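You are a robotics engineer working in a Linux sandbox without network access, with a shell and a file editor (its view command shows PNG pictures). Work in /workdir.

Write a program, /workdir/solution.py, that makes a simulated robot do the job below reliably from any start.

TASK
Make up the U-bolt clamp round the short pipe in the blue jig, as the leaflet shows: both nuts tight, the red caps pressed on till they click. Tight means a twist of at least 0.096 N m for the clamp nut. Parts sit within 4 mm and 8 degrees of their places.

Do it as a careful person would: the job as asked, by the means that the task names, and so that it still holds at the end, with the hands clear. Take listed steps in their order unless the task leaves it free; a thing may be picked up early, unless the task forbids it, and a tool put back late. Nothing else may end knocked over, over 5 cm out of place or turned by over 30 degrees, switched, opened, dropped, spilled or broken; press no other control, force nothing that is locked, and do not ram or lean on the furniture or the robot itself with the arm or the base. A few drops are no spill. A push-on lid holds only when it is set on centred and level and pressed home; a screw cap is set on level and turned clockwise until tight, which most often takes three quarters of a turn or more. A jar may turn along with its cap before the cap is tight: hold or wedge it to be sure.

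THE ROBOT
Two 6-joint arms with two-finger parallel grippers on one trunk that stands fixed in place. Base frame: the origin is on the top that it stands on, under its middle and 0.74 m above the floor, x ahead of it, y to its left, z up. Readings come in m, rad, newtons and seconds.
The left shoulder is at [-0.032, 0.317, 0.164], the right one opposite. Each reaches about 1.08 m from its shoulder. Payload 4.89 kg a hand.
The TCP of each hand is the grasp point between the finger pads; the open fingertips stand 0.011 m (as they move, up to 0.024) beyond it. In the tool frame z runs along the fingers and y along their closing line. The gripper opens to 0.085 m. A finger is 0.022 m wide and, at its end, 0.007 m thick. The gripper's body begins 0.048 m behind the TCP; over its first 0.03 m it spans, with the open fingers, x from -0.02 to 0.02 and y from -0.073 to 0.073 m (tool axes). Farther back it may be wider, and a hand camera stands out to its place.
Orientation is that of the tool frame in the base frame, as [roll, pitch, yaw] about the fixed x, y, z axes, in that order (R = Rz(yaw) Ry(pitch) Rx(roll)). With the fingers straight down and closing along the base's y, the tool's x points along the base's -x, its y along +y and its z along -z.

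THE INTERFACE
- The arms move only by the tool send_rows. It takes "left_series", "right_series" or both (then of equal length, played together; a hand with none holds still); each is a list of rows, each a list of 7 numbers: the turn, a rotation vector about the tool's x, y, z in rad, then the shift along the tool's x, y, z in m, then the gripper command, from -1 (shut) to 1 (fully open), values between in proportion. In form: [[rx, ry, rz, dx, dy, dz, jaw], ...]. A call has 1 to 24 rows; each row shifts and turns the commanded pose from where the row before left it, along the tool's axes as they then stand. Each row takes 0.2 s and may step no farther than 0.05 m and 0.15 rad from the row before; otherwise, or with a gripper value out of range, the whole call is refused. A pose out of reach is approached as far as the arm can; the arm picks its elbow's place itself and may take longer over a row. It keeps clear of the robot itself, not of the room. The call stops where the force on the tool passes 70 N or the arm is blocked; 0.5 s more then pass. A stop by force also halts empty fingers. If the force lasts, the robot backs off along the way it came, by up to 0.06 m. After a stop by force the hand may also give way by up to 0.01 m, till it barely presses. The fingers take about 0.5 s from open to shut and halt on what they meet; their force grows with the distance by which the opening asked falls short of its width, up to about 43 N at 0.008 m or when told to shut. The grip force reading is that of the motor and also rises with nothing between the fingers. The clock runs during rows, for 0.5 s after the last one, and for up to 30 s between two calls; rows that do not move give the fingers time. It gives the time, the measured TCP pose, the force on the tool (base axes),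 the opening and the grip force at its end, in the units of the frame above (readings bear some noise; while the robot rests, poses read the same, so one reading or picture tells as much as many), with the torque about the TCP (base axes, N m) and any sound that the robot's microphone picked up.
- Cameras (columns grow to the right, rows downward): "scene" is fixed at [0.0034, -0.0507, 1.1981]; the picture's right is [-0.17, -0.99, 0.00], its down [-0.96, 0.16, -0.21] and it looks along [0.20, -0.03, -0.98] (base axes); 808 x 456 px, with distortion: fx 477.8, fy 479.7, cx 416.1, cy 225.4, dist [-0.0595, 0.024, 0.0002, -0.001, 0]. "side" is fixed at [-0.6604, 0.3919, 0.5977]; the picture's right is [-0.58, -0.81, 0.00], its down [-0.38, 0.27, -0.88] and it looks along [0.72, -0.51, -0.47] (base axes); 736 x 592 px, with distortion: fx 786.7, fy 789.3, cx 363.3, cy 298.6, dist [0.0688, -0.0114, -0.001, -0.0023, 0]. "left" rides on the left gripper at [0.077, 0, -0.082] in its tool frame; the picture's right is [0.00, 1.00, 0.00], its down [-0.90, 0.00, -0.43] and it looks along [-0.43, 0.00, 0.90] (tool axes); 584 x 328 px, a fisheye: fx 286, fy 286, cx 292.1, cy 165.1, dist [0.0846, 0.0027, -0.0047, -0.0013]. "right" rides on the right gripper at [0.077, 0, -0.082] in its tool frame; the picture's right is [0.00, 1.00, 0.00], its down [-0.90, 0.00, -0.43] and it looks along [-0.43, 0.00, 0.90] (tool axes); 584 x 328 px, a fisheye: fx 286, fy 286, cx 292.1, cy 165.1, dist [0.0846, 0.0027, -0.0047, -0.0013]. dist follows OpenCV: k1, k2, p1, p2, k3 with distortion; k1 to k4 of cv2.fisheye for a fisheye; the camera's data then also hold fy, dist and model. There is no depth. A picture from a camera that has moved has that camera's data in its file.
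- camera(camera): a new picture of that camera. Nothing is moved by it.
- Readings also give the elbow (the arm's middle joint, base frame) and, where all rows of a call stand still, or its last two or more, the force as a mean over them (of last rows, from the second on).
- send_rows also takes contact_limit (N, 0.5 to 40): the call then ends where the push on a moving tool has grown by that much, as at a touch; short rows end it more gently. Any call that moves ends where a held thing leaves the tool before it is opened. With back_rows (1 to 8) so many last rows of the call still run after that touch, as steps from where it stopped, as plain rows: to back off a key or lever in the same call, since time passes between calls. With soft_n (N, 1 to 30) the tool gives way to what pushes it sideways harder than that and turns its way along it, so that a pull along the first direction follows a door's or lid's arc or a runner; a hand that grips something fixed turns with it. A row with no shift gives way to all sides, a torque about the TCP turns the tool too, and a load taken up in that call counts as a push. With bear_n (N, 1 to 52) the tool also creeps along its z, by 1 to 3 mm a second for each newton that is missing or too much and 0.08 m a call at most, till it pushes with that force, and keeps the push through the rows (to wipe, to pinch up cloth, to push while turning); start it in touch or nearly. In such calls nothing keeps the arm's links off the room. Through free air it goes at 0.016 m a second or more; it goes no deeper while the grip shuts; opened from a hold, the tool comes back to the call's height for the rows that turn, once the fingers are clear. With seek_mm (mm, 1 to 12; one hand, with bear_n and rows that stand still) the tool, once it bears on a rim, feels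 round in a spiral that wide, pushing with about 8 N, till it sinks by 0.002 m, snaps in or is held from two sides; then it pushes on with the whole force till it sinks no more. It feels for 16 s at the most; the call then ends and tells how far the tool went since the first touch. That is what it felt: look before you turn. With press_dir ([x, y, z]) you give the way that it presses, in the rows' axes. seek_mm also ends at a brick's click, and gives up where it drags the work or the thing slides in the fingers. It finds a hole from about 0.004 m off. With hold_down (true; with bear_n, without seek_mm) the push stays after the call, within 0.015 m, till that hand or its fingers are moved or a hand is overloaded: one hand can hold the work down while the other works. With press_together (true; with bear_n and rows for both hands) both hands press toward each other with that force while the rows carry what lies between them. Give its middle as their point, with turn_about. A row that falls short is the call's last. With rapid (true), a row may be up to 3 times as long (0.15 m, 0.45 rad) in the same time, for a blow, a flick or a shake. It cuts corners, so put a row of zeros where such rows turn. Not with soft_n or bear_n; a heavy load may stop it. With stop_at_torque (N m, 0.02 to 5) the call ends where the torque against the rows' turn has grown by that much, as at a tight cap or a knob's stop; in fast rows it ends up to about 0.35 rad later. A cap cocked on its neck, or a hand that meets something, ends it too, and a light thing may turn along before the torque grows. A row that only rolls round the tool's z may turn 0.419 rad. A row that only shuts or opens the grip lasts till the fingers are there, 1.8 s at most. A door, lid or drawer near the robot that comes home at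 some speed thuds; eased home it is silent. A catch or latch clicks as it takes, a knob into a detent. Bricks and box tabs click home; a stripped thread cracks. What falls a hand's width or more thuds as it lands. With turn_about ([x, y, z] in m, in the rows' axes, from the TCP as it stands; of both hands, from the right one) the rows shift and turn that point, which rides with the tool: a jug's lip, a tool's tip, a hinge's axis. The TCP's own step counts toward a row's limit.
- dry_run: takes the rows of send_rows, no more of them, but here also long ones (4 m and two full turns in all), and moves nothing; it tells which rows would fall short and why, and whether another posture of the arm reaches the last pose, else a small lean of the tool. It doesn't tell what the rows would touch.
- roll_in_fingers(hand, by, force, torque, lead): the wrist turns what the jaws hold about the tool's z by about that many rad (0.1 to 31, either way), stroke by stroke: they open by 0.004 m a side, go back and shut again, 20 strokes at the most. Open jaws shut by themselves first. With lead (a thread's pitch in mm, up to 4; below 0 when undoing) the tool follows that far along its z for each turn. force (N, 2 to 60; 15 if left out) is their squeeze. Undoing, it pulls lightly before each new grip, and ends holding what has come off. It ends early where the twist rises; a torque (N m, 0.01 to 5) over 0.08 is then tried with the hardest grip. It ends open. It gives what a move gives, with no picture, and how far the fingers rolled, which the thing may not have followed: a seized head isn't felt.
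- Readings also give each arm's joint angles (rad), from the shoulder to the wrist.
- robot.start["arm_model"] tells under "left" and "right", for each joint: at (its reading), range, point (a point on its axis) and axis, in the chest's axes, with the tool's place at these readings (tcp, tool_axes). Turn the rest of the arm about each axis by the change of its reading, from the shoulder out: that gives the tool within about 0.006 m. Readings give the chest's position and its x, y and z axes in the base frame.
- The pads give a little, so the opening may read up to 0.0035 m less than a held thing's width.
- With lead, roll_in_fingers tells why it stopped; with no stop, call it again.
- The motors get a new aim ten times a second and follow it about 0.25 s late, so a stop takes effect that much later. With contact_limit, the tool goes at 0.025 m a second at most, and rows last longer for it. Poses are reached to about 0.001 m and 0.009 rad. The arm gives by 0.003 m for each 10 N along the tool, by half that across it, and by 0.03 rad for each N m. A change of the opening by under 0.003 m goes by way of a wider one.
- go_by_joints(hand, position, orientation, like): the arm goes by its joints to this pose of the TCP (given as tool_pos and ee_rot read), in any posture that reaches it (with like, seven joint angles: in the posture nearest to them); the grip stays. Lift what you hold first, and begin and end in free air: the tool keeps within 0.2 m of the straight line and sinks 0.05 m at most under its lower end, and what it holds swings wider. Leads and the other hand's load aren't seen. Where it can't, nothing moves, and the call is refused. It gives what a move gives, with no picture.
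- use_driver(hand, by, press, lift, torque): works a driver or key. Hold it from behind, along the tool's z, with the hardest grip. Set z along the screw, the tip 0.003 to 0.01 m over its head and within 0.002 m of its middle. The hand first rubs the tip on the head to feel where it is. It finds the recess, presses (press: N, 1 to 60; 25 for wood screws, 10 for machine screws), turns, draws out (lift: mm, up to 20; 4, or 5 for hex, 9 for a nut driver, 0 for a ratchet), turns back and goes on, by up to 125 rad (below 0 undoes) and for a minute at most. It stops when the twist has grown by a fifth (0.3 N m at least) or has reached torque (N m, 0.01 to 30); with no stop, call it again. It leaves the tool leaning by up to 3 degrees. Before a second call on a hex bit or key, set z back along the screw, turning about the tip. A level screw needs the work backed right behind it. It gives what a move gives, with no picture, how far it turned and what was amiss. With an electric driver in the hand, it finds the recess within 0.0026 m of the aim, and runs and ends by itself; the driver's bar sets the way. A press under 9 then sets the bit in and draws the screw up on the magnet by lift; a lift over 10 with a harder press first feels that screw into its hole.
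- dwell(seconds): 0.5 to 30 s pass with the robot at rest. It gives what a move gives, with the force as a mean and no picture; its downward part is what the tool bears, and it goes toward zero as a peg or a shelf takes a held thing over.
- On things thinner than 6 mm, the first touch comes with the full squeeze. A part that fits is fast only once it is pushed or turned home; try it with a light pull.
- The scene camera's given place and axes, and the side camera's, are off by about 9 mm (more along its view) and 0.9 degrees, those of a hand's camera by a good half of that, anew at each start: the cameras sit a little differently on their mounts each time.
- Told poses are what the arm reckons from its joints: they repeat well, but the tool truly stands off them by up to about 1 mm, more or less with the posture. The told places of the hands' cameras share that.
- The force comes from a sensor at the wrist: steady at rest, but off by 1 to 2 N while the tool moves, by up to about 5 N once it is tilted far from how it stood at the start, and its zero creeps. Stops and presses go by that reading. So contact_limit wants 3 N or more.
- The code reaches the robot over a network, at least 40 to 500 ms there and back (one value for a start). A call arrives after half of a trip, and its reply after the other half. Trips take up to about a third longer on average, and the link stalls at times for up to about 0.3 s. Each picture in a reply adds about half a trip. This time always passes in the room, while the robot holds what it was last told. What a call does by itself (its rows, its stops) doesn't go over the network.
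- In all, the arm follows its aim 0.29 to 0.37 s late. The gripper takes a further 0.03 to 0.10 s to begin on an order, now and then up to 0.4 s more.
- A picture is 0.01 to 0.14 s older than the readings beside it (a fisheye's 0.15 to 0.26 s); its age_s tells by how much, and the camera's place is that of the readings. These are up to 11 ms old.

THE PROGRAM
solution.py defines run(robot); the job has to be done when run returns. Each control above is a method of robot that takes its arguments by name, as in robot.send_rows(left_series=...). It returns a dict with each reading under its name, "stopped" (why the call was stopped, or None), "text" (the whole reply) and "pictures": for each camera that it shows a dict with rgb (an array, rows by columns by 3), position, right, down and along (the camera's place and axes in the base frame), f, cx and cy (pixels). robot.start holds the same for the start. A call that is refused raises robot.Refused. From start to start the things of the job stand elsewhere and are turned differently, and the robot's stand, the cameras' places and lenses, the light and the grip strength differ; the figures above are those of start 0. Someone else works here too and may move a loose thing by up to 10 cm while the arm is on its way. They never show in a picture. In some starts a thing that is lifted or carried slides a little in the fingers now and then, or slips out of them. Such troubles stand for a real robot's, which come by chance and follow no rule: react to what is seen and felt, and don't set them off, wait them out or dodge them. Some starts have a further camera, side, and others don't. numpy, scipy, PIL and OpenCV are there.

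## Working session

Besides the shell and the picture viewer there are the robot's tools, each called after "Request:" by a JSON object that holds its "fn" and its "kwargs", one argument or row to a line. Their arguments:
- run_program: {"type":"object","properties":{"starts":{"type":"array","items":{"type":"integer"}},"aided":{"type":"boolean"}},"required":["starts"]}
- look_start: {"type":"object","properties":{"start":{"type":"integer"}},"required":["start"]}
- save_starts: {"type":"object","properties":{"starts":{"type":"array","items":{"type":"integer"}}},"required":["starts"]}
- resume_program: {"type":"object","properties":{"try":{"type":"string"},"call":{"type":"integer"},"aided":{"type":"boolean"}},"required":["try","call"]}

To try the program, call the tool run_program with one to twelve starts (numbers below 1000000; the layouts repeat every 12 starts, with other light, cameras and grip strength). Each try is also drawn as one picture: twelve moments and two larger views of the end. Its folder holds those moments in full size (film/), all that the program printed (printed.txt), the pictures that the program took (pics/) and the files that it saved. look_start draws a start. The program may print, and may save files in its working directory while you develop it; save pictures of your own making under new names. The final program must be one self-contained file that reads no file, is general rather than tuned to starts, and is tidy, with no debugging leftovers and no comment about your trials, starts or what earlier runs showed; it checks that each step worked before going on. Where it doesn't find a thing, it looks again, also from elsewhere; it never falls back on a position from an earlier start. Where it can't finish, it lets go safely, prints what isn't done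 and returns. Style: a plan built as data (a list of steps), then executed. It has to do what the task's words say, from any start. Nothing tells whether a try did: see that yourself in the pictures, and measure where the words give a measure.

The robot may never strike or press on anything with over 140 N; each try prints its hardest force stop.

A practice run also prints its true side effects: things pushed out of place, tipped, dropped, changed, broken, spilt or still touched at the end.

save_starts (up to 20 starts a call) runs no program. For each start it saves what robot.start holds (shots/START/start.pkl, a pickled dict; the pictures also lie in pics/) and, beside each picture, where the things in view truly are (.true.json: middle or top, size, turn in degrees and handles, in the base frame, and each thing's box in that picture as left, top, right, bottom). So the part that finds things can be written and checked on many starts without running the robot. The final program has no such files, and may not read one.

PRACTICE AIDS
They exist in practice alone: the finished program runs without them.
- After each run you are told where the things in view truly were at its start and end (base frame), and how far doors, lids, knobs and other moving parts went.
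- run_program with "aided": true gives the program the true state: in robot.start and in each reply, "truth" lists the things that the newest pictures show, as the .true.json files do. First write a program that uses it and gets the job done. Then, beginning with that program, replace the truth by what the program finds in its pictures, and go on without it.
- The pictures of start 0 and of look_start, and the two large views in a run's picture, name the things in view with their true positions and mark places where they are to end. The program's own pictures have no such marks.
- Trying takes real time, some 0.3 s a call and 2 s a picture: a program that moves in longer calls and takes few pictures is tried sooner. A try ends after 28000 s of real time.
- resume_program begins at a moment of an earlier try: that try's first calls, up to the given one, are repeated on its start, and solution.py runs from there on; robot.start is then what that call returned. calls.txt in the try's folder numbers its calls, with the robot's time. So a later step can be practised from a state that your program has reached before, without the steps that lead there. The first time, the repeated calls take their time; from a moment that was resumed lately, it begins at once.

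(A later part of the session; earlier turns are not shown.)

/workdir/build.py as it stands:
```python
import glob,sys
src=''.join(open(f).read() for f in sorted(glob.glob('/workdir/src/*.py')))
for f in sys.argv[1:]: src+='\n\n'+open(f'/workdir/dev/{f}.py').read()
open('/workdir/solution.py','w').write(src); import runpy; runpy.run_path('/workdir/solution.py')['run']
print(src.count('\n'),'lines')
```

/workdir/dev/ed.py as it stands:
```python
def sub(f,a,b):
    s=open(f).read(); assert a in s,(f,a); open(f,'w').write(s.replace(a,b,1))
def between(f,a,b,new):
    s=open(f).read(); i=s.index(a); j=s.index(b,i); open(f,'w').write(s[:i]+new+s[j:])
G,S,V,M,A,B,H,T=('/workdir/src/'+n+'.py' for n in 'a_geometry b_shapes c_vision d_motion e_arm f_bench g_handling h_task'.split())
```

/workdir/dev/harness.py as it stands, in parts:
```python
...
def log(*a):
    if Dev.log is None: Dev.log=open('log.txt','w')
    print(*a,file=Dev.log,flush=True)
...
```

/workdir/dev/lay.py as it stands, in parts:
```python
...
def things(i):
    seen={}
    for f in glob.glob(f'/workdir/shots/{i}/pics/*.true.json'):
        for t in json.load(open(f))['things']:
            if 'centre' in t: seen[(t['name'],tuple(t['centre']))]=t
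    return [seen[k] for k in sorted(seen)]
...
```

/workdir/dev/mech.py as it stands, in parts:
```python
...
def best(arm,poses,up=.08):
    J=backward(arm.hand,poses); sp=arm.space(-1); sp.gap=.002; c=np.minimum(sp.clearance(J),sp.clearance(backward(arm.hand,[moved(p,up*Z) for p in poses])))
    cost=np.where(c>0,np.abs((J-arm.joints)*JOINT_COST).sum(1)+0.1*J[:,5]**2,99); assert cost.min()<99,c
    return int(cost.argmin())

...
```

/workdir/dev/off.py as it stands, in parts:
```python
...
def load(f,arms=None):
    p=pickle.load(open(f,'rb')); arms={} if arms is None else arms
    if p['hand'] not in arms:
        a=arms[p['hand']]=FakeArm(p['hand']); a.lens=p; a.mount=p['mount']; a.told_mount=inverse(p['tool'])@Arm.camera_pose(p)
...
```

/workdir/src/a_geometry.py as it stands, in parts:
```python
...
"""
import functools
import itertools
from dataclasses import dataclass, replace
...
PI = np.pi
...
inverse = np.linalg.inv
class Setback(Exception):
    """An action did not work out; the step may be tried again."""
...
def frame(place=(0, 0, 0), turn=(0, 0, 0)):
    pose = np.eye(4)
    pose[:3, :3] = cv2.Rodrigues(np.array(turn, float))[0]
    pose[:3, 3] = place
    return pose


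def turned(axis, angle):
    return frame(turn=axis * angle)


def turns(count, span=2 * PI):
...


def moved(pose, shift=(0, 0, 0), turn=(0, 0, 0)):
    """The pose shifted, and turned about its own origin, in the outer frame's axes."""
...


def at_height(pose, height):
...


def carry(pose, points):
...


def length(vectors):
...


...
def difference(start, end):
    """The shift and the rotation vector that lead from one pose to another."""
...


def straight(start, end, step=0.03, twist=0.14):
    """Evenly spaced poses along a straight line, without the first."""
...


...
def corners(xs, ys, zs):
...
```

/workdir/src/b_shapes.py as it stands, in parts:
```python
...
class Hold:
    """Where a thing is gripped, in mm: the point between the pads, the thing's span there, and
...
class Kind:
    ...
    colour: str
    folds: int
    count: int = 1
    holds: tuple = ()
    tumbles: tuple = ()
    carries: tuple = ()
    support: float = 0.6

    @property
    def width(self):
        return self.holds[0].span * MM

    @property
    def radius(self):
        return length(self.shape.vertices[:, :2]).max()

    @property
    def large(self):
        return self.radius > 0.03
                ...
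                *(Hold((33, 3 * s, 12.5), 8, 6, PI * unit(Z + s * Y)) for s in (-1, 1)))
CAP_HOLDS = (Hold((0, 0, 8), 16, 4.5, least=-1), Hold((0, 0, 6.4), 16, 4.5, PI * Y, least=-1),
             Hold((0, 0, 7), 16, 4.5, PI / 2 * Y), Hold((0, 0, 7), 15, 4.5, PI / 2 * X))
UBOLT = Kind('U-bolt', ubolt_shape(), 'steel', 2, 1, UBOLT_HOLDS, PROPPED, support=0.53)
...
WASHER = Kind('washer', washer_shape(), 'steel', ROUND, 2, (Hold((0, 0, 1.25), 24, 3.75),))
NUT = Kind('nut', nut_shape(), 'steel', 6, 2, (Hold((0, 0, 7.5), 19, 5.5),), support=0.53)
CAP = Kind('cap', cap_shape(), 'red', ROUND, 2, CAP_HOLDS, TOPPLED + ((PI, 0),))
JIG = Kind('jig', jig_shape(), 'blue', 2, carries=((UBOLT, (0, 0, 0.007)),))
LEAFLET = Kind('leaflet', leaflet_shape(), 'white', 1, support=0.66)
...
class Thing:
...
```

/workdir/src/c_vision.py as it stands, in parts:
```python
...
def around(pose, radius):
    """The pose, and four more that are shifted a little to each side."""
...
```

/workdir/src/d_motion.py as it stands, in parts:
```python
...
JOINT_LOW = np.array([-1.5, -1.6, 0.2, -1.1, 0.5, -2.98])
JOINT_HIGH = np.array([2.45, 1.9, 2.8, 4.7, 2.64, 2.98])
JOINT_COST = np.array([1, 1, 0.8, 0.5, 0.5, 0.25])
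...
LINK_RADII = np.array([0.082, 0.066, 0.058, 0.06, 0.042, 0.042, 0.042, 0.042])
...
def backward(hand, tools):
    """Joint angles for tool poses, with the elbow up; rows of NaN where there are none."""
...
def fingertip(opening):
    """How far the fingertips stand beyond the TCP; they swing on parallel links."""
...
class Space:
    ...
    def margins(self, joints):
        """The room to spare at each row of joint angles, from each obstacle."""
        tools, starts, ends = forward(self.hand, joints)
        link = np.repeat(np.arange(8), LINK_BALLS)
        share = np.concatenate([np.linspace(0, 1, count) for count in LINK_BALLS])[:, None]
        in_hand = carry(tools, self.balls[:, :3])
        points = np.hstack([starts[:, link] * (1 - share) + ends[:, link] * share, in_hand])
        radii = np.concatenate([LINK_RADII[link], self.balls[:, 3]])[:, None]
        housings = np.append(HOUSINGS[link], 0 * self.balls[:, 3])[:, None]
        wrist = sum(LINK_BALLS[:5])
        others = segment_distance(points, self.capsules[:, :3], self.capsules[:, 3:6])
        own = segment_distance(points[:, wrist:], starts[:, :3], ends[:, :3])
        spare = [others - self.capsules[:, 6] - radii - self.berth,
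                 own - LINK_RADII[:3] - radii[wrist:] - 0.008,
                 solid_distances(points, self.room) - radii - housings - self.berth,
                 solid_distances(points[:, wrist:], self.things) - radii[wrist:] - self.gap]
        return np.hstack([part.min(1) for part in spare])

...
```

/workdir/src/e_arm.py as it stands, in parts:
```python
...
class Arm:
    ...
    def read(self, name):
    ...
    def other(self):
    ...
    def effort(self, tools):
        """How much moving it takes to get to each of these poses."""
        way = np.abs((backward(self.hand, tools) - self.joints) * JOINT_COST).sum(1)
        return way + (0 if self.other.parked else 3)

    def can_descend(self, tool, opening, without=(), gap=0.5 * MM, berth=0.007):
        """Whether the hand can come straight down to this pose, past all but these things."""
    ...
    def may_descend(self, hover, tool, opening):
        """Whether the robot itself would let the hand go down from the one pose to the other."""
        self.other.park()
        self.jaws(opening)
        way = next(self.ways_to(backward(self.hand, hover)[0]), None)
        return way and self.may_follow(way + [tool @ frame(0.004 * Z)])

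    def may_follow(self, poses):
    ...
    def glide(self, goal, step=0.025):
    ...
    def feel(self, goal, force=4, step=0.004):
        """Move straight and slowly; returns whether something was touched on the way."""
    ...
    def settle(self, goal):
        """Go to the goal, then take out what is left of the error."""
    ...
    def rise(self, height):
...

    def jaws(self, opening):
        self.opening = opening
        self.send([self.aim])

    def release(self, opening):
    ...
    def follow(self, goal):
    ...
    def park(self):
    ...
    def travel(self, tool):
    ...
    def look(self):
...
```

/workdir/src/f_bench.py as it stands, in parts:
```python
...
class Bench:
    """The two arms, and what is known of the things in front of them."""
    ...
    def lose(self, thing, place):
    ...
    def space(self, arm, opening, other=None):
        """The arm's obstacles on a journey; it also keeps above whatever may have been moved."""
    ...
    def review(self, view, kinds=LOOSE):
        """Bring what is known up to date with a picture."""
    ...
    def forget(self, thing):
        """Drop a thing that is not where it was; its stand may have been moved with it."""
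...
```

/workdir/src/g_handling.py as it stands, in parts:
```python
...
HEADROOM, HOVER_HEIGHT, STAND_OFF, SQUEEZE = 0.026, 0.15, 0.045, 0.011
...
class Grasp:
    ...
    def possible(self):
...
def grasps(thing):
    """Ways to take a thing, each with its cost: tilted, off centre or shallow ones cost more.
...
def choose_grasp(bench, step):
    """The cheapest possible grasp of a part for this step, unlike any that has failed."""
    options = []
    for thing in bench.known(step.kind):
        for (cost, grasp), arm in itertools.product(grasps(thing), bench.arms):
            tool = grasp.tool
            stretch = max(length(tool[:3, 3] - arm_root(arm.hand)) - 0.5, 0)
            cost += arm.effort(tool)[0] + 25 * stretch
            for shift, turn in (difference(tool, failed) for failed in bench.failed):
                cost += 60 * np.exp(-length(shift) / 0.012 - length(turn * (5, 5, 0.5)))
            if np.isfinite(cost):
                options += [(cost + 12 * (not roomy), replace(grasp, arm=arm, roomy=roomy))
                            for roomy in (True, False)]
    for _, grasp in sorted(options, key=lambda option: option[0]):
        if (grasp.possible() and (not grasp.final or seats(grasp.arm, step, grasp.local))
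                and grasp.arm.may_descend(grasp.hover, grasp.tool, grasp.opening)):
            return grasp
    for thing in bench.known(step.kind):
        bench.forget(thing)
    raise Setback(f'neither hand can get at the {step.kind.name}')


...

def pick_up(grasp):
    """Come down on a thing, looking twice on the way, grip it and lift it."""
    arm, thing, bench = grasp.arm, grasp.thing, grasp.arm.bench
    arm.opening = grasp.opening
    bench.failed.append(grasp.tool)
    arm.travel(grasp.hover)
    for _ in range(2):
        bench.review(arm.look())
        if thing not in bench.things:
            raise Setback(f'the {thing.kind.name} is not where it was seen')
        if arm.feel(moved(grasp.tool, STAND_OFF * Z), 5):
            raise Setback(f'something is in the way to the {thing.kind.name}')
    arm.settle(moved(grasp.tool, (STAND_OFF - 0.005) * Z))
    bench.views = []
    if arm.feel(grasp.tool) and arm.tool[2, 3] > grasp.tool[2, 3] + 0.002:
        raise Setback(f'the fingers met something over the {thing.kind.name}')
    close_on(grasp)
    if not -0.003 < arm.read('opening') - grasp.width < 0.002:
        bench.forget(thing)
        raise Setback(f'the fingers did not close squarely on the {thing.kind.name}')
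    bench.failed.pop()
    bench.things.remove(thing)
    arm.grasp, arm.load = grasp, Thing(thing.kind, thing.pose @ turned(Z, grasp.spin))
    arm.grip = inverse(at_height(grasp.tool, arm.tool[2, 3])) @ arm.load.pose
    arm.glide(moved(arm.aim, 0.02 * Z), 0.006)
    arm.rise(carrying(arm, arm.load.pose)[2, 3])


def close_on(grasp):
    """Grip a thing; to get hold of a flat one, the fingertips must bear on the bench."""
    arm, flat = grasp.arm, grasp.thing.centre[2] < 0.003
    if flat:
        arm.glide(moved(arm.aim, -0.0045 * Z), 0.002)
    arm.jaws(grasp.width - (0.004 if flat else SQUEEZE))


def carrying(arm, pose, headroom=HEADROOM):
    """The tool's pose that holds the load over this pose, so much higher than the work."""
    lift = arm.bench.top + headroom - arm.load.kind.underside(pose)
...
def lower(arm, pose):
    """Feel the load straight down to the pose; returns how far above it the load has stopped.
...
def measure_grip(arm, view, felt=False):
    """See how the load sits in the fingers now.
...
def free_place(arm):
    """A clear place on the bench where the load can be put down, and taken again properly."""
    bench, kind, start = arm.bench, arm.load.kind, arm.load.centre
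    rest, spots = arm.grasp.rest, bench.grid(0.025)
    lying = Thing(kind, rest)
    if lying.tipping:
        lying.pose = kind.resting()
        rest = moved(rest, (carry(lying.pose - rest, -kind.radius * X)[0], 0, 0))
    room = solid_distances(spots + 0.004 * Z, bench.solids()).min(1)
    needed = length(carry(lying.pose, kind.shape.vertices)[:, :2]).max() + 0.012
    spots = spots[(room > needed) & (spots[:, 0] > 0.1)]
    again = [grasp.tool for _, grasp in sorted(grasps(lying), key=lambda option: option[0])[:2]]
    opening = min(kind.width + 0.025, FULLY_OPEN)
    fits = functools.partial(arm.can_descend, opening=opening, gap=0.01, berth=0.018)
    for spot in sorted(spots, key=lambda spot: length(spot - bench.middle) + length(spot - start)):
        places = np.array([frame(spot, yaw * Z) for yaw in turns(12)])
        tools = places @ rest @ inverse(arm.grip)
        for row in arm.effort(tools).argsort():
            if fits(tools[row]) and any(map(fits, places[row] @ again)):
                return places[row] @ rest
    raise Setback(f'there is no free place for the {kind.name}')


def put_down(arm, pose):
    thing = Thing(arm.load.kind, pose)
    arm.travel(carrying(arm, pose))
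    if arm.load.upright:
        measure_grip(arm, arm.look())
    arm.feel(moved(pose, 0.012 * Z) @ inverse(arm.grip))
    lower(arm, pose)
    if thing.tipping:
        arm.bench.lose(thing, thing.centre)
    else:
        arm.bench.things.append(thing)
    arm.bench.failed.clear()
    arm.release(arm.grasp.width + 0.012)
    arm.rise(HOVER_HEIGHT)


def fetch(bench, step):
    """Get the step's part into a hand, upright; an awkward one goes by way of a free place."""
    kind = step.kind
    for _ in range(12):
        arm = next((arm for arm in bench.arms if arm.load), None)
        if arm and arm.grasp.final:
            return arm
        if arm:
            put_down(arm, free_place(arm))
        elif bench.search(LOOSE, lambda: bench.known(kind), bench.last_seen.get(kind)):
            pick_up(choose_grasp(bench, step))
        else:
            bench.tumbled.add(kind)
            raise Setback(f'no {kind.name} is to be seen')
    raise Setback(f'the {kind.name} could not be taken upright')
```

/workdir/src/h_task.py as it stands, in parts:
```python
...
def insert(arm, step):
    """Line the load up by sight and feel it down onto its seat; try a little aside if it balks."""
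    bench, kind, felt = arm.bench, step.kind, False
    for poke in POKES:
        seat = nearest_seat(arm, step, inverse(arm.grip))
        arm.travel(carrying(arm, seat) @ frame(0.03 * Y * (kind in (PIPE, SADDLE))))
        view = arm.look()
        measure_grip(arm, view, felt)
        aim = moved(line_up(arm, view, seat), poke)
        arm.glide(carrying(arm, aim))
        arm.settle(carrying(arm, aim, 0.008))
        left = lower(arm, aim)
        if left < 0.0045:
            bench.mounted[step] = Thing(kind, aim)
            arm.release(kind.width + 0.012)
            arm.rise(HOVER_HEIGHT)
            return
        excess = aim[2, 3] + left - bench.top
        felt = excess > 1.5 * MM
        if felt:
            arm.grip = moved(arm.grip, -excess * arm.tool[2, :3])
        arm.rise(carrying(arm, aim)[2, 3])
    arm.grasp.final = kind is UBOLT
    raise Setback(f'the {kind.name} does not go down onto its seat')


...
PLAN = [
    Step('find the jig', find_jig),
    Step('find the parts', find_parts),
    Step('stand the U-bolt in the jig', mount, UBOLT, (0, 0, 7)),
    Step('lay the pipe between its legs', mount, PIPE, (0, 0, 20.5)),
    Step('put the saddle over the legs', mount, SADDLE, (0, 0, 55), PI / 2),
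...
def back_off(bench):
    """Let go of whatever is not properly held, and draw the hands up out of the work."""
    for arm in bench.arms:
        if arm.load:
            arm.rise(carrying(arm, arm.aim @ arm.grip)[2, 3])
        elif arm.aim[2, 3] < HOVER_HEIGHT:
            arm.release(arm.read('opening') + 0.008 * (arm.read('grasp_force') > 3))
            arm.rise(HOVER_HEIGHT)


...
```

```bash
cd /workdir && cat > /tmp/e5.py <<'EOF'
exec(open('/workdir/dev/ed.py').read())
sub(G,"import functools\n","import contextlib\nimport functools\n")
sub(M,"JOINT_HIGH = np.array([2.45, 1.9, 2.8,","JOINT_HIGH = np.array([2.45, 1.9, 2.75,")
sub(M,"own - LINK_RADII[:3] - radii[wrist:] - 0.008,","own - LINK_RADII[:3] - radii[wrist:] - 0.017,")
sub(A,'''        """How much moving it takes to get to each of these poses."""
        way = np.abs((backward(self.hand, tools) - self.joints) * JOINT_COST).sum(1)
        return way + (0 if self.other.parked else 3)
''','''        """How much moving it takes to get to each of these poses; those that failed cost more."""
        way = np.abs((backward(self.hand, tools) - self.joints) * JOINT_COST).sum(1)
        return way + (0 if self.other.parked else 3) + 60 * self.bench.misgiving(tools)
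''')
sub(A,'''    def jaws(self, opening):
''','''    def withdraw(self, height):
        """Rise out of the work, aslant if the robot stands in its own way."""
        for goal in around(at_height(self.aim, max(height, self.aim[2, 3])), 0.03):
            if self.may_follow(straight(self.aim, goal, 0.01)):
                self.glide(goal, 0.01)
                return

    def jaws(self, opening):
''')
sub(A,'''        self.other.park()
        self.follow(backward(self.hand, tool)[0])
''','''        self.other.park()
        with self.bench.venture(tool):
            self.follow(backward(self.hand, tool)[0])
''')
sub(B,'''    @property
    def middle(self):
''','''    @contextlib.contextmanager
    def venture(self, tool):
        """Remember the tool's pose if what is tried there fails."""
        try:
            yield
        except Setback:
            self.failed.append(tool)
            raise

    def misgiving(self, tools):
        """How like each of these poses is to those that have failed."""
        tools, total = np.reshape(tools, (-1, 4, 4)), 0
        for failed in self.failed:
            turn = Rotation.from_matrix(tools[:, :3, :3] @ failed[:3, :3].T).as_rotvec()
            total += np.exp(-length((tools - failed)[:, :3, 3]) / 0.012 - length(turn * (5, 5, 0.5)))
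        return total

    @property
    def middle(self):
''')
sub(H,'''            for shift, turn in (difference(tool, failed) for failed in bench.failed):
                cost += 60 * np.exp(-length(shift) / 0.012 - length(turn * (5, 5, 0.5)))
''','')
between(H,'def pick_up(grasp):','def close_on(grasp):','''def pick_up(grasp):
    arm, thing, bench = grasp.arm, grasp.thing, grasp.arm.bench
    with bench.venture(grasp.tool):
        come_down(grasp)
        close_on(grasp)
    bench.things.remove(thing)
    arm.grasp, arm.load = grasp, Thing(thing.kind, thing.pose @ turned(Z, grasp.spin))
    arm.grip = inverse(at_height(grasp.tool, arm.tool[2, 3])) @ arm.load.pose
    arm.glide(moved(arm.aim, 0.02 * Z), 0.006)
    arm.rise(carrying(arm, arm.load.pose)[2, 3])


def come_down(grasp):
    """Bring the open fingers down round a thing, looking twice on the way."""
    arm, thing, bench = grasp.arm, grasp.thing, grasp.arm.bench
    arm.opening = grasp.opening
    arm.travel(grasp.hover)
    for _ in range(2):
        bench.review(arm.look())
        if thing not in bench.things:
            raise Setback(f'the {thing.kind.name} is not where it was seen')
        near = moved(grasp.tool, STAND_OFF * Z)
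        if not arm.may_follow(straight(arm.aim, near, 0.01) + straight(near, grasp.tool, 0.01)):
            raise Setback(f'the {thing.kind.name} lies too near the robot for this grasp')
        if arm.feel(near, 5):
            raise Setback(f'something is in the way to the {thing.kind.name}')
    arm.settle(moved(grasp.tool, (STAND_OFF - 0.005) * Z))
    bench.views = []
    if arm.feel(grasp.tool) and arm.tool[2, 3] > grasp.tool[2, 3] + 0.002:
        raise Setback(f'the fingers met something over the {thing.kind.name}')


''')
sub(H,'''    arm.jaws(grasp.width - (0.004 if flat else SQUEEZE))
''','''    arm.jaws(grasp.width - (0.004 if flat else SQUEEZE))
    if not -0.003 < arm.read('opening') - grasp.width < 0.002:
        arm.bench.forget(grasp.thing)
        raise Setback(f'the fingers did not close squarely on the {grasp.thing.kind.name}')
''')
between(H,'    for spot in sorted(spots, key=lambda spot: length(spot - bench.middle)','def fetch(bench, step):','''    for spot in sorted(spots, key=lambda spot: length(spot - bench.middle) + length(spot - start)):
        places = np.array([frame(spot, yaw * Z) for yaw in turns(12)])
        tools = places @ rest @ inverse(arm.grip)
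        for row in arm.effort(tools).argsort():
            pose, tool = places[row] @ rest, tools[row]
            if (bench.misgiving(tool) < 0.02 and fits(tool) and any(map(fits, places[row] @ again))
                    and arm.may_descend(carrying(arm, pose), tool, arm.opening)):
                return pose
    raise Setback(f'there is no free place for the {kind.name}')


def put_down(arm, pose):
    bench, thing = arm.bench, Thing(arm.load.kind, pose)
    with bench.venture(pose @ inverse(arm.grip)):
        arm.travel(carrying(arm, pose))
        if arm.load.upright:
            measure_grip(arm, arm.look())
        arm.feel(moved(pose, 0.012 * Z) @ inverse(arm.grip))
        lower(arm, pose)
    if thing.tipping:
        bench.lose(thing, thing.centre)
    else:
        bench.things.append(thing)
    bench.failed.clear()
    arm.release(arm.grasp.width + 0.012)
    arm.rise(HOVER_HEIGHT)


''')
sub(T,'''            arm.rise(carrying(arm, arm.aim @ arm.grip)[2, 3])
''','''            arm.withdraw(carrying(arm, arm.aim @ arm.grip)[2, 3])
''')
sub(T,'''> 3))
            arm.rise(HOVER_HEIGHT)
''','''> 3))
            arm.withdraw(HOVER_HEIGHT)
''')
sub(S,"CAP_HOLDS = (","NUT_HOLDS = Hold((0, 0, 7.5), 19, 5.5), Hold((0, 0, 7.5), 21, 5.5, PI / 6 * Z)\nCAP_HOLDS = (")
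sub(S,"(Hold((0, 0, 7.5), 19, 5.5),), support","NUT_HOLDS, support")
EOF
python /tmp/e5.py && python dev/lint.py && (OMP_NUM_THREADS=1 python dev/feas.py 0 1 2 3 4 5 > /tmp/f1.txt 2>&1 & OMP_NUM_THREADS=1 python dev/feas.py 6 7 8 9 10 11 > /tmp/f2.txt 2>&1; wait); cat /tmp/f1.txt /tmp/f2.txt | cut -c1-330; sed -n 205,262p runs/046_start102/calls.txt | awk '{printf "%s:%s ",$1,substr($4,1,3)}'
```

```text
undefined ['refusal', 'setback']
unused ['_']
undefined global top self
long [1251]
0 3s [5, 5] ['pipe rest'] U-bolt:l2 tilt0.2 [-15.  -0.  79.] [0.207 0.146]-> | pipe:l2 | saddle:r2 tilt0.2 [-2. -0. 32.] [0.001 0.165]->[0.112 0.108] | washer:r2 | washer:l2 | nut:l2 | nut:l2 tilt0.3 [ 2. -0. 27.] [ 0.131 -0.323]->[ 0.137 -0.267] | cap:l2 | cap:l2
1 11s [5, 5] [] U-bolt:r2 | pipe:l2 | saddle:r2 | washer:l2 | washer:l2 | nut:l2 | nut:r2 tight | cap:l2 tight tilt0.0 [ 4. -0. 27.] [ 0.148 -0.006]->[0.212 0.033] | cap:l2 tight tilt0.2 [-4. -0. 28.] [ 0.107 -0.029]->[ 0.112 -0.117]
2 3s [5, 5] [] U-bolt:r2 | pipe:r2 tilt0.4 [19. -0. 44.] [0.084 0.049]->[ 0.312 -0.042] | saddle:r2 | washer:l2 | washer:l2 | nut:r2 | nut:r2 | cap:r2 | cap:r2
3 2s [5, 5] [] U-bolt:l2 tilt0.2 [-15.  -0.  79.] [0.229 0.18 ]-> | pipe:r2 | saddle:l2 | washer:r2 | washer:r2 | nut:r2 | nut:l2 | cap:r2 | cap:r2
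4 2s [5, 5] [] U-bolt:r2 | pipe:r2 | saddle:r2 | washer:l2 | washer:l2 | nut:l2 | nut:l2 | cap:r2 | cap:l2
5 5s [5, 5] [] U-bolt:l2 | pipe:r2 tight tilt0.4 [23. -0. 44.] [0.027 0.094]->[0.112 0.108] | saddle:l2 | washer:l2 | washer:l2 | nut:r2 | nut:l2 tight tilt0.3 [ 2. -0. 27.] [ 0.067 -0.058]->[ 0.112 -0.117] | cap:r2 | cap:l2
6 4s [5, 5] [] U-bolt:l2 tilt0.2 [-15.  -0.  79.] [0.285 0.073]-> | pipe:r2 | saddle:r2 | washer:r2 | washer:r2 | nut:l2 | nut:l2 tight tilt0.2 [-5. -0. 28.] [-0.019 -0.347]->[ 0.112 -0.192] | cap:r2 | cap:l2 tight
7 3s [5, 5] [] U-bolt:l2 tilt0.2 [-15.  -0.  79.] [0.287 0.115]-> | pipe:l2 | saddle:r2 | washer:r2 | washer:r2 | nut:r2 | nut:r2 tilt0.2 [-1. -0. 26.] [-0.018 -0.178]->[ 0.112 -0.142] | cap:r2 | cap:l2 tight
8 2s [5, 5] [] U-bolt:r2 | pipe:l2 | saddle:r2 | washer:l2 | washer:l2 | nut:l2 | nut:l2 tight | cap:r2 | cap:l2
9 2s [5, 5] [] U-bolt:r2 | pipe:l2 | saddle:r2 | washer:l2 | washer:l2 | nut:l2 | nut:l2 | cap:r2 | cap:r2
10 6s [5, 5] [] U-bolt:l2 | pipe:l2 | saddle:r2 tilt0.3 [-4. -0. 32.] [0.054 0.109]->[0.112 0.083] | washer:r2 | washer:l2 | nut:r2 | nut:r2 | cap:r2 | cap:l2 tight tilt0.0 [-6. -0. 27.] [ 0.11  -0.026]->[ 0.137 -0.117]
11 3s [5, 5] [] U-bolt:r2 | pipe:r2 tilt0.2 [33. -0. 28.] [0.04  0.274]->[0.112 0.208] | saddle:l2 | washer:l2 | washer:l2 | nut:r2 | nut:r2 | cap:r2 | cap:l2
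205:sen 206:sen 207:sen 208:cam 209:dry 210:sen 211:sen 212:sen 213:dry 214:dry 215:sen 216:sen 217:cam 218:sen 219:cam 220:sen 221:sen 222:sen 223:dry 224:sen 225:dry 226:sen 227:dry 228:sen 229:dry 230:sen 231:dry 232:sen 233:dry 234:sen 235:dry 236:sen 237:dry 238:sen 239:dry 240:dry 241:sen 242:sen 243:sen 244:dry 245:sen 246:dry 247:sen 248:dry 249:sen 250:dry 251:sen 252:dry 253:sen 254:dry 255:sen 256:dry 257:sen 258:dry 259:sen 260:dry 261:dry 262:sen 
```

```bash
cd /workdir && python - <<'EOF'
exec(open('/workdir/dev/ed.py').read())
sub(B,'''            turn = Rotation.from_matrix(tools[:, :3, :3] @ failed[:3, :3].T).as_rotvec()
            total += np.exp(-length((tools - failed)[:, :3, 3]) / 0.012 - length(turn * (5, 5, 0.5)))
''','''            shift = tools[:, :3, 3] - failed[:3, 3]
            turn = Rotation.from_matrix(tools[:, :3, :3] @ failed[:3, :3].T).as_rotvec()
            total += np.exp(-length(shift) / 0.012 - length(turn * (5, 5, 0.5)))
''')
EOF
cat > dev/probe.py <<'EOF'
import pickle
def run(robot):
    b=Bench(robot); a=b.arms[1]; J=frame((.19,-.08,0)); b.things=[Thing(JIG,J),Thing(LEAFLET,frame((.483,-.113,0),-.12*Z)@frame(-.0965*X))]; b.mounted[PLAN[2]]=Thing(UBOLT,J@PLAN[2].seat)
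    out=[]; a.rise(.15); a.jaws(.028)
    for dy in (0,20,40):
        t=Thing(NUT,frame((-.019,-.347,0),np.radians(139+90+dy)*Z)); b.things.append(t)
        for c,g in sorted(grasps(t),key=lambda o:o[0]):
            g=replace(g,arm=a,roomy=False)
            if not a.can_descend(g.tool,g.opening,[t],berth=0.003): continue
            sp=replace(b.space(a,.028),berth=0); m=sp.margins(backward('left',[moved(g.tool,r*Z) for r in np.linspace(0,.125,6)])).min(0)[6:9]
            if abs(a.joints-backward('left',g.hover)[0]).max()>1.2: a.travel(moved(g.hover,(-.03,.04,.03)))
            ok=a.may_follow(straight(a.aim,g.hover)+straight(g.hover,g.tool,.02)+[g.tool@frame(.004*Z)])
            out.append((dy,c,g.hold.span,g.spin,g.tool,m,ok,g.possible()))
        b.things.remove(t)
    pickle.dump(out,open('out.pkl','wb')); print(len(out))
EOF
python build.py probe; cat > /tmp/t3.py <<'EOF'
exec(open('/workdir/dev/off.py').read())
out=pickle.load(open(sorted(glob.glob('/workdir/runs/*/out.pkl'))[-1],'rb'))
for dy in (0,20,40):
    O=[o for o in out if o[0]==dy]; print(dy,len(O),'ok',sum(o[6] for o in O),'possible',sum(o[7] for o in O),'both',sum(o[6] and o[7] for o in O))
    for o in [o for o in O if o[7]][:14]: print('  ',round(o[1]),o[2],'x',o[4][:3,0].round(2),'z',o[4][:3,2].round(2),(o[5]*1000).round(0),o[6])
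M=np.array([o[5] for o in out])*1000; ok=np.array([o[6] for o in out])
for lo in range(2,24,2):
    s=(M.min(1)>=lo)&(M.min(1)<lo+2); print(lo,s.sum(),ok[s].sum())
EOF
```

```text
1943 lines
```

Request:
{"fn": "resume_program", "kwargs": {
  "try": "046_start102",
  "call": 222
}}

```text
start 102: the program ran to its end; ended at 836 s after 386 calls; force stops 0; side effects: none; picture: runs/049_start102/film.png
truly, at the start (base frame, m): u-bolt middle [0.285, 0.073, 0.051], turned -91.0 degrees; short pipe middle [0.097, 0.16, 0.021], turned -114.0 degrees; saddle middle [0.303, -0.123, 0.008], turned -147.0 degrees; clamp washer middle [0.272, -0.242, 0.027], turned -71.0 degrees; clamp washer middle [0.289, -0.295, 0.027], turned -71.0 degrees; clamp nut middle [0.101, -0.229, 0.005], turned -173.0 degrees; red thread cap middle [0.138, -0.32, 0.008], turned -48.0 degrees; clamp nut middle [-0.019, -0.347, 0.005], turned 139.0 degrees; red thread cap middle [0.087, -0.16, 0.008], turned 76.0 degrees; leaflet middle [0.483, -0.113, 0.133], turned -97.0 degrees; rack post middle [0.261, -0.664, 0.128], turned -90.0 degrees; rack post middle [0.261, -0.736, 0.128], turned -90.0 degrees; post holder middle [0.265, -0.7, 0.015], turned -90.0 degrees; washer board middle [0.28, -0.268, 0.015], turned -71.0 degrees; black holder middle [0.286, 0.073, 0.026], turned -91.0 degrees; yellow sign middle [0.151, -0.74, 0.03], turned -90.0 degrees
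truly, at the end (base frame, m): u-bolt middle [0.191, -0.079, 0.051], turned -90.0 degrees; short pipe middle [0.191, -0.08, 0.042], turned -90.0 degrees; saddle middle [0.191, -0.079, 0.063], turned -90.0 degrees; clamp washer middle [0.191, -0.051, 0.073], turned -119.0 degrees; clamp washer middle [0.191, -0.107, 0.073], turned -29.0 degrees; clamp nut middle [0.173, -0.273, 0.005], turned -166.0 degrees; red thread cap middle [0.138, -0.32, 0.008], turned -48.0 degrees; clamp nut middle [-0.019, -0.347, 0.005], turned 139.0 degrees; red thread cap middle [0.087, -0.16, 0.008], turned 76.0 degrees; washer board middle [0.28, -0.268, 0.015], turned -71.0 degrees
205
```

```bash
cd /workdir && OMP_NUM_THREADS=1 python /tmp/t3.py
```

```text
0 69 ok 8 possible 46 both 8
   43 19 x [-0.32  0.93 -0.2 ] z [ 0.06 -0.18 -0.98] [ 8. 25. 90.] False
   46 19 x [-0.3   0.87 -0.38] z [ 0.12 -0.36 -0.92] [ 8. 28. 93.] False
   46 19 x [-0.91  0.18 -0.38] z [ 0.38 -0.07 -0.92] [ 7. 15. 47.] False
   47 19 x [-0.32  0.93 -0.2 ] z [ 0.06 -0.18 -0.98] [10. 27. 92.] False
   47 19 x [-0.96  0.19 -0.2 ] z [ 0.19 -0.04 -0.98] [ 8. 10. 44.] False
   48 19 x [-0.31  0.9  -0.29] z [ 0.09 -0.27 -0.96] [11. 27. 93.] False
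   48 19 x [-0.94  0.18 -0.29] z [ 0.28 -0.06 -0.96] [ 9. 13. 46.] False
   52 19 x [-0.31  0.9  -0.29] z [ 0.09 -0.27 -0.96] [13. 30. 95.] False
   52 19 x [-0.94  0.18 -0.29] z [ 0.28 -0.06 -0.96] [11. 15. 46.] False
   56 19 x [-0.31  0.9  -0.29] z [ 0.09 -0.27 -0.96] [15. 32. 97.] False
   56 19 x [-0.94  0.18 -0.29] z [ 0.28 -0.06 -0.96] [13. 17. 47.] False
   56 19 x [-0.3   0.87 -0.38] z [ 0.12 -0.36 -0.92] [12. 32. 97.] False
   56 19 x [-0.91  0.18 -0.38] z [ 0.38 -0.07 -0.92] [11. 18. 49.] False
   61 19 x [-0.3   0.87 -0.38] z [ 0.12 -0.36 -0.92] [14. 34. 99.] False
20 62 ok 12 possible 40 both 10
   34 19 x [-0.62  0.76 -0.2 ] z [ 0.12 -0.15 -0.98] [13. 26. 70.] False
   35 19 x [-0.62  0.76 -0.2 ] z [ 0.12 -0.15 -0.98] [ 9. 22. 66.] False
   38 19 x [-0.6   0.74 -0.29] z [ 0.18 -0.23 -0.96] [ 9. 29. 72.] False
   40 19 x [-0.6   0.74 -0.29] z [ 0.18 -0.23 -0.96] [13. 33. 75.] False
   40 19 x [-0.62  0.76 -0.2 ] z [ 0.12 -0.15 -0.98] [17. 30. 73.] False
   41 19 x [-0.58  0.72 -0.38] z [ 0.24 -0.3  -0.92] [ 7. 27. 75.] False
   43 19 x [-0.58  0.72 -0.38] z [ 0.24 -0.3  -0.92] [ 9. 29. 77.] False
   43 19 x [-0.62  0.76 -0.2 ] z [ 0.12 -0.15 -0.98] [19. 32. 75.] False
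   46 19 x [-0.58  0.72 -0.38] z [ 0.24 -0.3  -0.92] [14. 33. 80.] False
   47 19 x [-0.62  0.76 -0.2 ] z [ 0.12 -0.15 -0.98] [21. 34. 77.] False
   48 19 x [-0.6   0.74 -0.29] z [ 0.18 -0.23 -0.96] [17. 37. 79.] False
   50 19 x [-0.52  0.65 -0.56] z [ 0.35 -0.43 -0.83] [ 9. 28. 84.] False
   52 19 x [-0.6   0.74 -0.29] z [ 0.18 -0.23 -0.96] [19. 39. 81.] True
   54 19 x [ 0.52 -0.65  0.56] z [ 0.35 -0.43 -0.83] [ 8.  9. 79.] False
40 74 ok 10 possible 42 both 10
   34 19 x [-0.84  0.51 -0.2 ] z [ 0.17 -0.1  -0.98] [11. 19. 54.] False
   38 19 x [-0.82  0.49 -0.29] z [ 0.25 -0.15 -0.96] [ 8. 20. 57.] False
   40 19 x [-0.82  0.49 -0.29] z [ 0.25 -0.15 -0.96] [12. 24. 59.] False
   40 19 x [-0.84  0.51 -0.2 ] z [ 0.17 -0.1  -0.98] [15. 23. 56.] False
   43 19 x [-0.79  0.48 -0.38] z [ 0.33 -0.2  -0.92] [ 8. 25. 62.] False
   43 19 x [-0.84  0.51 -0.2 ] z [ 0.17 -0.1  -0.98] [17. 25. 57.] False
   46 19 x [-0.79  0.48 -0.38] z [ 0.33 -0.2  -0.92] [13. 29. 65.] True
   47 19 x [-0.84  0.51 -0.2 ] z [ 0.17 -0.1  -0.98] [19. 27. 59.] False
   48 19 x [-0.82  0.49 -0.29] z [ 0.25 -0.15 -0.96] [16. 28. 62.] True
   50 19 x [-0.71  0.43 -0.56] z [ 0.48 -0.29 -0.83] [ 8. 24. 69.] False
   52 19 x [-0.82  0.49 -0.29] z [ 0.25 -0.15 -0.96] [18. 30. 63.] True
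   54 19 x [ 0.71 -0.43  0.56] z [ 0.48 -0.29 -0.83] [ 8.  9. 70.] False
   54 19 x [-0.71  0.43 -0.56] z [ 0.48 -0.29 -0.83] [10. 26. 70.] False
   56 19 x [-0.82  0.49 -0.29] z [ 0.25 -0.15 -0.96] [20. 32. 65.] True
2 17 0
4 41 0
6 33 0
8 23 0
10 24 2
12 18 3
14 14 4
16 11 5
18 11 6
20 8 6
22 4 3
```

```bash
cd /workdir && cat > /tmp/t4.py <<'EOF'
exec(open('/workdir/dev/off.py').read())
out=pickle.load(open(sorted(glob.glob('/workdir/runs/*/out.pkl'))[-1],'rb'))
c=np.array([-.019,-.347,.005])
for o in out:
    if o[6] and o[7]:
        T=o[4]; l=carry(inverse(T),c)*1000; print(o[0],round(o[1]),o[2],'x',T[:3,0].round(2),'tilt',np.arccos(-T[2,2]).round(2),'nut in tool x',l[0].round(1),'behind tip',(fingertip(.019)*1000-l[2]).round(1),(o[5]*1000).round(0))
# which tool-frame point separates best by its distance from the foot axis
ok=np.array([o[6] for o in out]); Ts=np.array([o[4] for o in out]); sel=np.array([o[5][1]>.02 for o in out]); best=[]
for y in np.arange(0,.08,.004):
  for z in np.arange(-.08,.03,.004):
   for x in (0,.006,.012,.02):
    P=carry(Ts,corners((-x,x),(-y,y),[z])); d=length((P-[.06,-.42,0])[...,:2]).min(1)
    th=d[ok&sel].min(); best.append(((d[sel&~ok]>=th).sum(),x,y.round(3),z.round(3),th.round(4)))
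print(sel.sum(),ok[sel].sum(),[tuple(map(float,b)) for b in sorted(best)[:8]])
EOF
OMP_NUM_THREADS=1 python /tmp/t4.py
```

```text
0 66 19 x [-0.91  0.18 -0.38] tilt 0.39 nut in tool x -7.0 behind tip -2.6 [15. 22. 50.]
0 88 21 x [-0.72  0.63 -0.29] tilt 0.29 nut in tool x -3.3 behind tip 0.4 [19. 34. 71.]
0 92 21 x [-0.72  0.63 -0.29] tilt 0.29 nut in tool x -5.3 behind tip -0.2 [21. 36. 73.]
0 96 21 x [-0.72  0.63 -0.29] tilt 0.29 nut in tool x -7.3 behind tip -0.8 [23. 38. 75.]
0 96 21 x [-0.7   0.61 -0.38] tilt 0.39 nut in tool x -3.0 behind tip -0.9 [20. 36. 76.]
0 101 21 x [-0.7   0.61 -0.38] tilt 0.39 nut in tool x -5.0 behind tip -1.7 [22. 38. 78.]
0 101 21 x [-0.63  0.55 -0.56] tilt 0.59 nut in tool x 1.4 behind tip -0.9 [18. 33. 82.]
0 106 21 x [-0.7   0.61 -0.38] tilt 0.39 nut in tool x -7.0 behind tip -2.5 [24. 40. 79.]
20 52 19 x [-0.6   0.74 -0.29] tilt 0.29 nut in tool x -5.3 behind tip -0.2 [19. 39. 81.]
20 56 19 x [-0.6   0.74 -0.29] tilt 0.29 nut in tool x -7.3 behind tip -0.8 [21. 41. 83.]
20 61 19 x [-0.58  0.72 -0.38] tilt 0.39 nut in tool x -5.0 behind tip -1.8 [20. 40. 86.]
20 66 19 x [-0.58  0.72 -0.38] tilt 0.39 nut in tool x -7.0 behind tip -2.6 [22. 42. 88.]
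20 88 21 x [-0.89  0.34 -0.29] tilt 0.29 nut in tool x -3.3 behind tip 0.4 [13. 21. 53.]
20 92 21 x [-0.89  0.34 -0.29] tilt 0.29 nut in tool x -5.3 behind tip -0.2 [15. 23. 54.]
20 96 21 x [-0.89  0.34 -0.29] tilt 0.29 nut in tool x -7.3 behind tip -0.8 [17. 25. 55.]
20 96 21 x [-0.86  0.33 -0.38] tilt 0.39 nut in tool x -3.0 behind tip -0.9 [14. 26. 58.]
20 101 21 x [-0.86  0.33 -0.38] tilt 0.39 nut in tool x -5.0 behind tip -1.7 [16. 28. 59.]
20 106 21 x [-0.86  0.33 -0.38] tilt 0.39 nut in tool x -7.0 behind tip -2.5 [18. 30. 60.]
40 46 19 x [-0.79  0.48 -0.38] tilt 0.39 nut in tool x 1.0 behind tip 0.7 [13. 29. 65.]
40 48 19 x [-0.82  0.49 -0.29] tilt 0.29 nut in tool x -3.3 behind tip 0.4 [16. 28. 62.]
40 52 19 x [-0.82  0.49 -0.29] tilt 0.29 nut in tool x -5.3 behind tip -0.2 [18. 30. 63.]
40 56 19 x [-0.82  0.49 -0.29] tilt 0.29 nut in tool x -7.3 behind tip -0.8 [20. 32. 65.]
40 56 19 x [-0.79  0.48 -0.38] tilt 0.39 nut in tool x -3.0 behind tip -0.9 [17. 33. 68.]
40 61 19 x [-0.79  0.48 -0.38] tilt 0.39 nut in tool x -5.0 behind tip -1.8 [19. 35. 69.]
40 61 19 x [ 0.71 -0.43  0.56] tilt 0.59 nut in tool x -1.4 behind tip -1.0 [12. 14. 73.]
40 61 19 x [-0.71  0.43 -0.56] tilt 0.59 nut in tool x 1.4 behind tip -1.0 [15. 30. 73.]
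40 66 19 x [-0.79  0.48 -0.38] tilt 0.39 nut in tool x -7.0 behind tip -2.6 [21. 37. 71.]
40 106 21 x [-0.45  0.81 -0.38] tilt 0.39 nut in tool x -7.0 behind tip -2.5 [19. 39. 96.]
142 28 [(31.0, 0.0, 0.012, 0.008, 0.1107), (31.0, 0.0, 0.016, 0.008, 0.1101), (31.0, 0.006, 0.016, 0.012, 0.1033), (33.0, 0.0, 0.012, 0.004, 0.1122), (33.0, 0.0, 0.016, 0.004, 0.1113), (33.0, 0.0, 0.016, 0.012, 0.1086), (33.0, 0.0, 0.02, 0.008, 0.1094), (33.0, 0.006, 0.016, 0.008, 0.1046)]
```

```bash
cd /workdir && tail -n +71 dev/harness.py; python build.py harness; cat > /tmp/ev.sh <<'EOF'
# setbacks and unusual events of a run
for d in /workdir/runs/$1_start*; do grep -H "SETBACK\|leant\|thud\|crack\|blocked\|out of reach\|DROP" $d/log.txt | sed 's#/workdir/runs/##; s#/log.txt##; s/ cpu[0-9]*//; s/  */ /g' | cut -c1-210; done
EOF
```

```text
1995 lines
```

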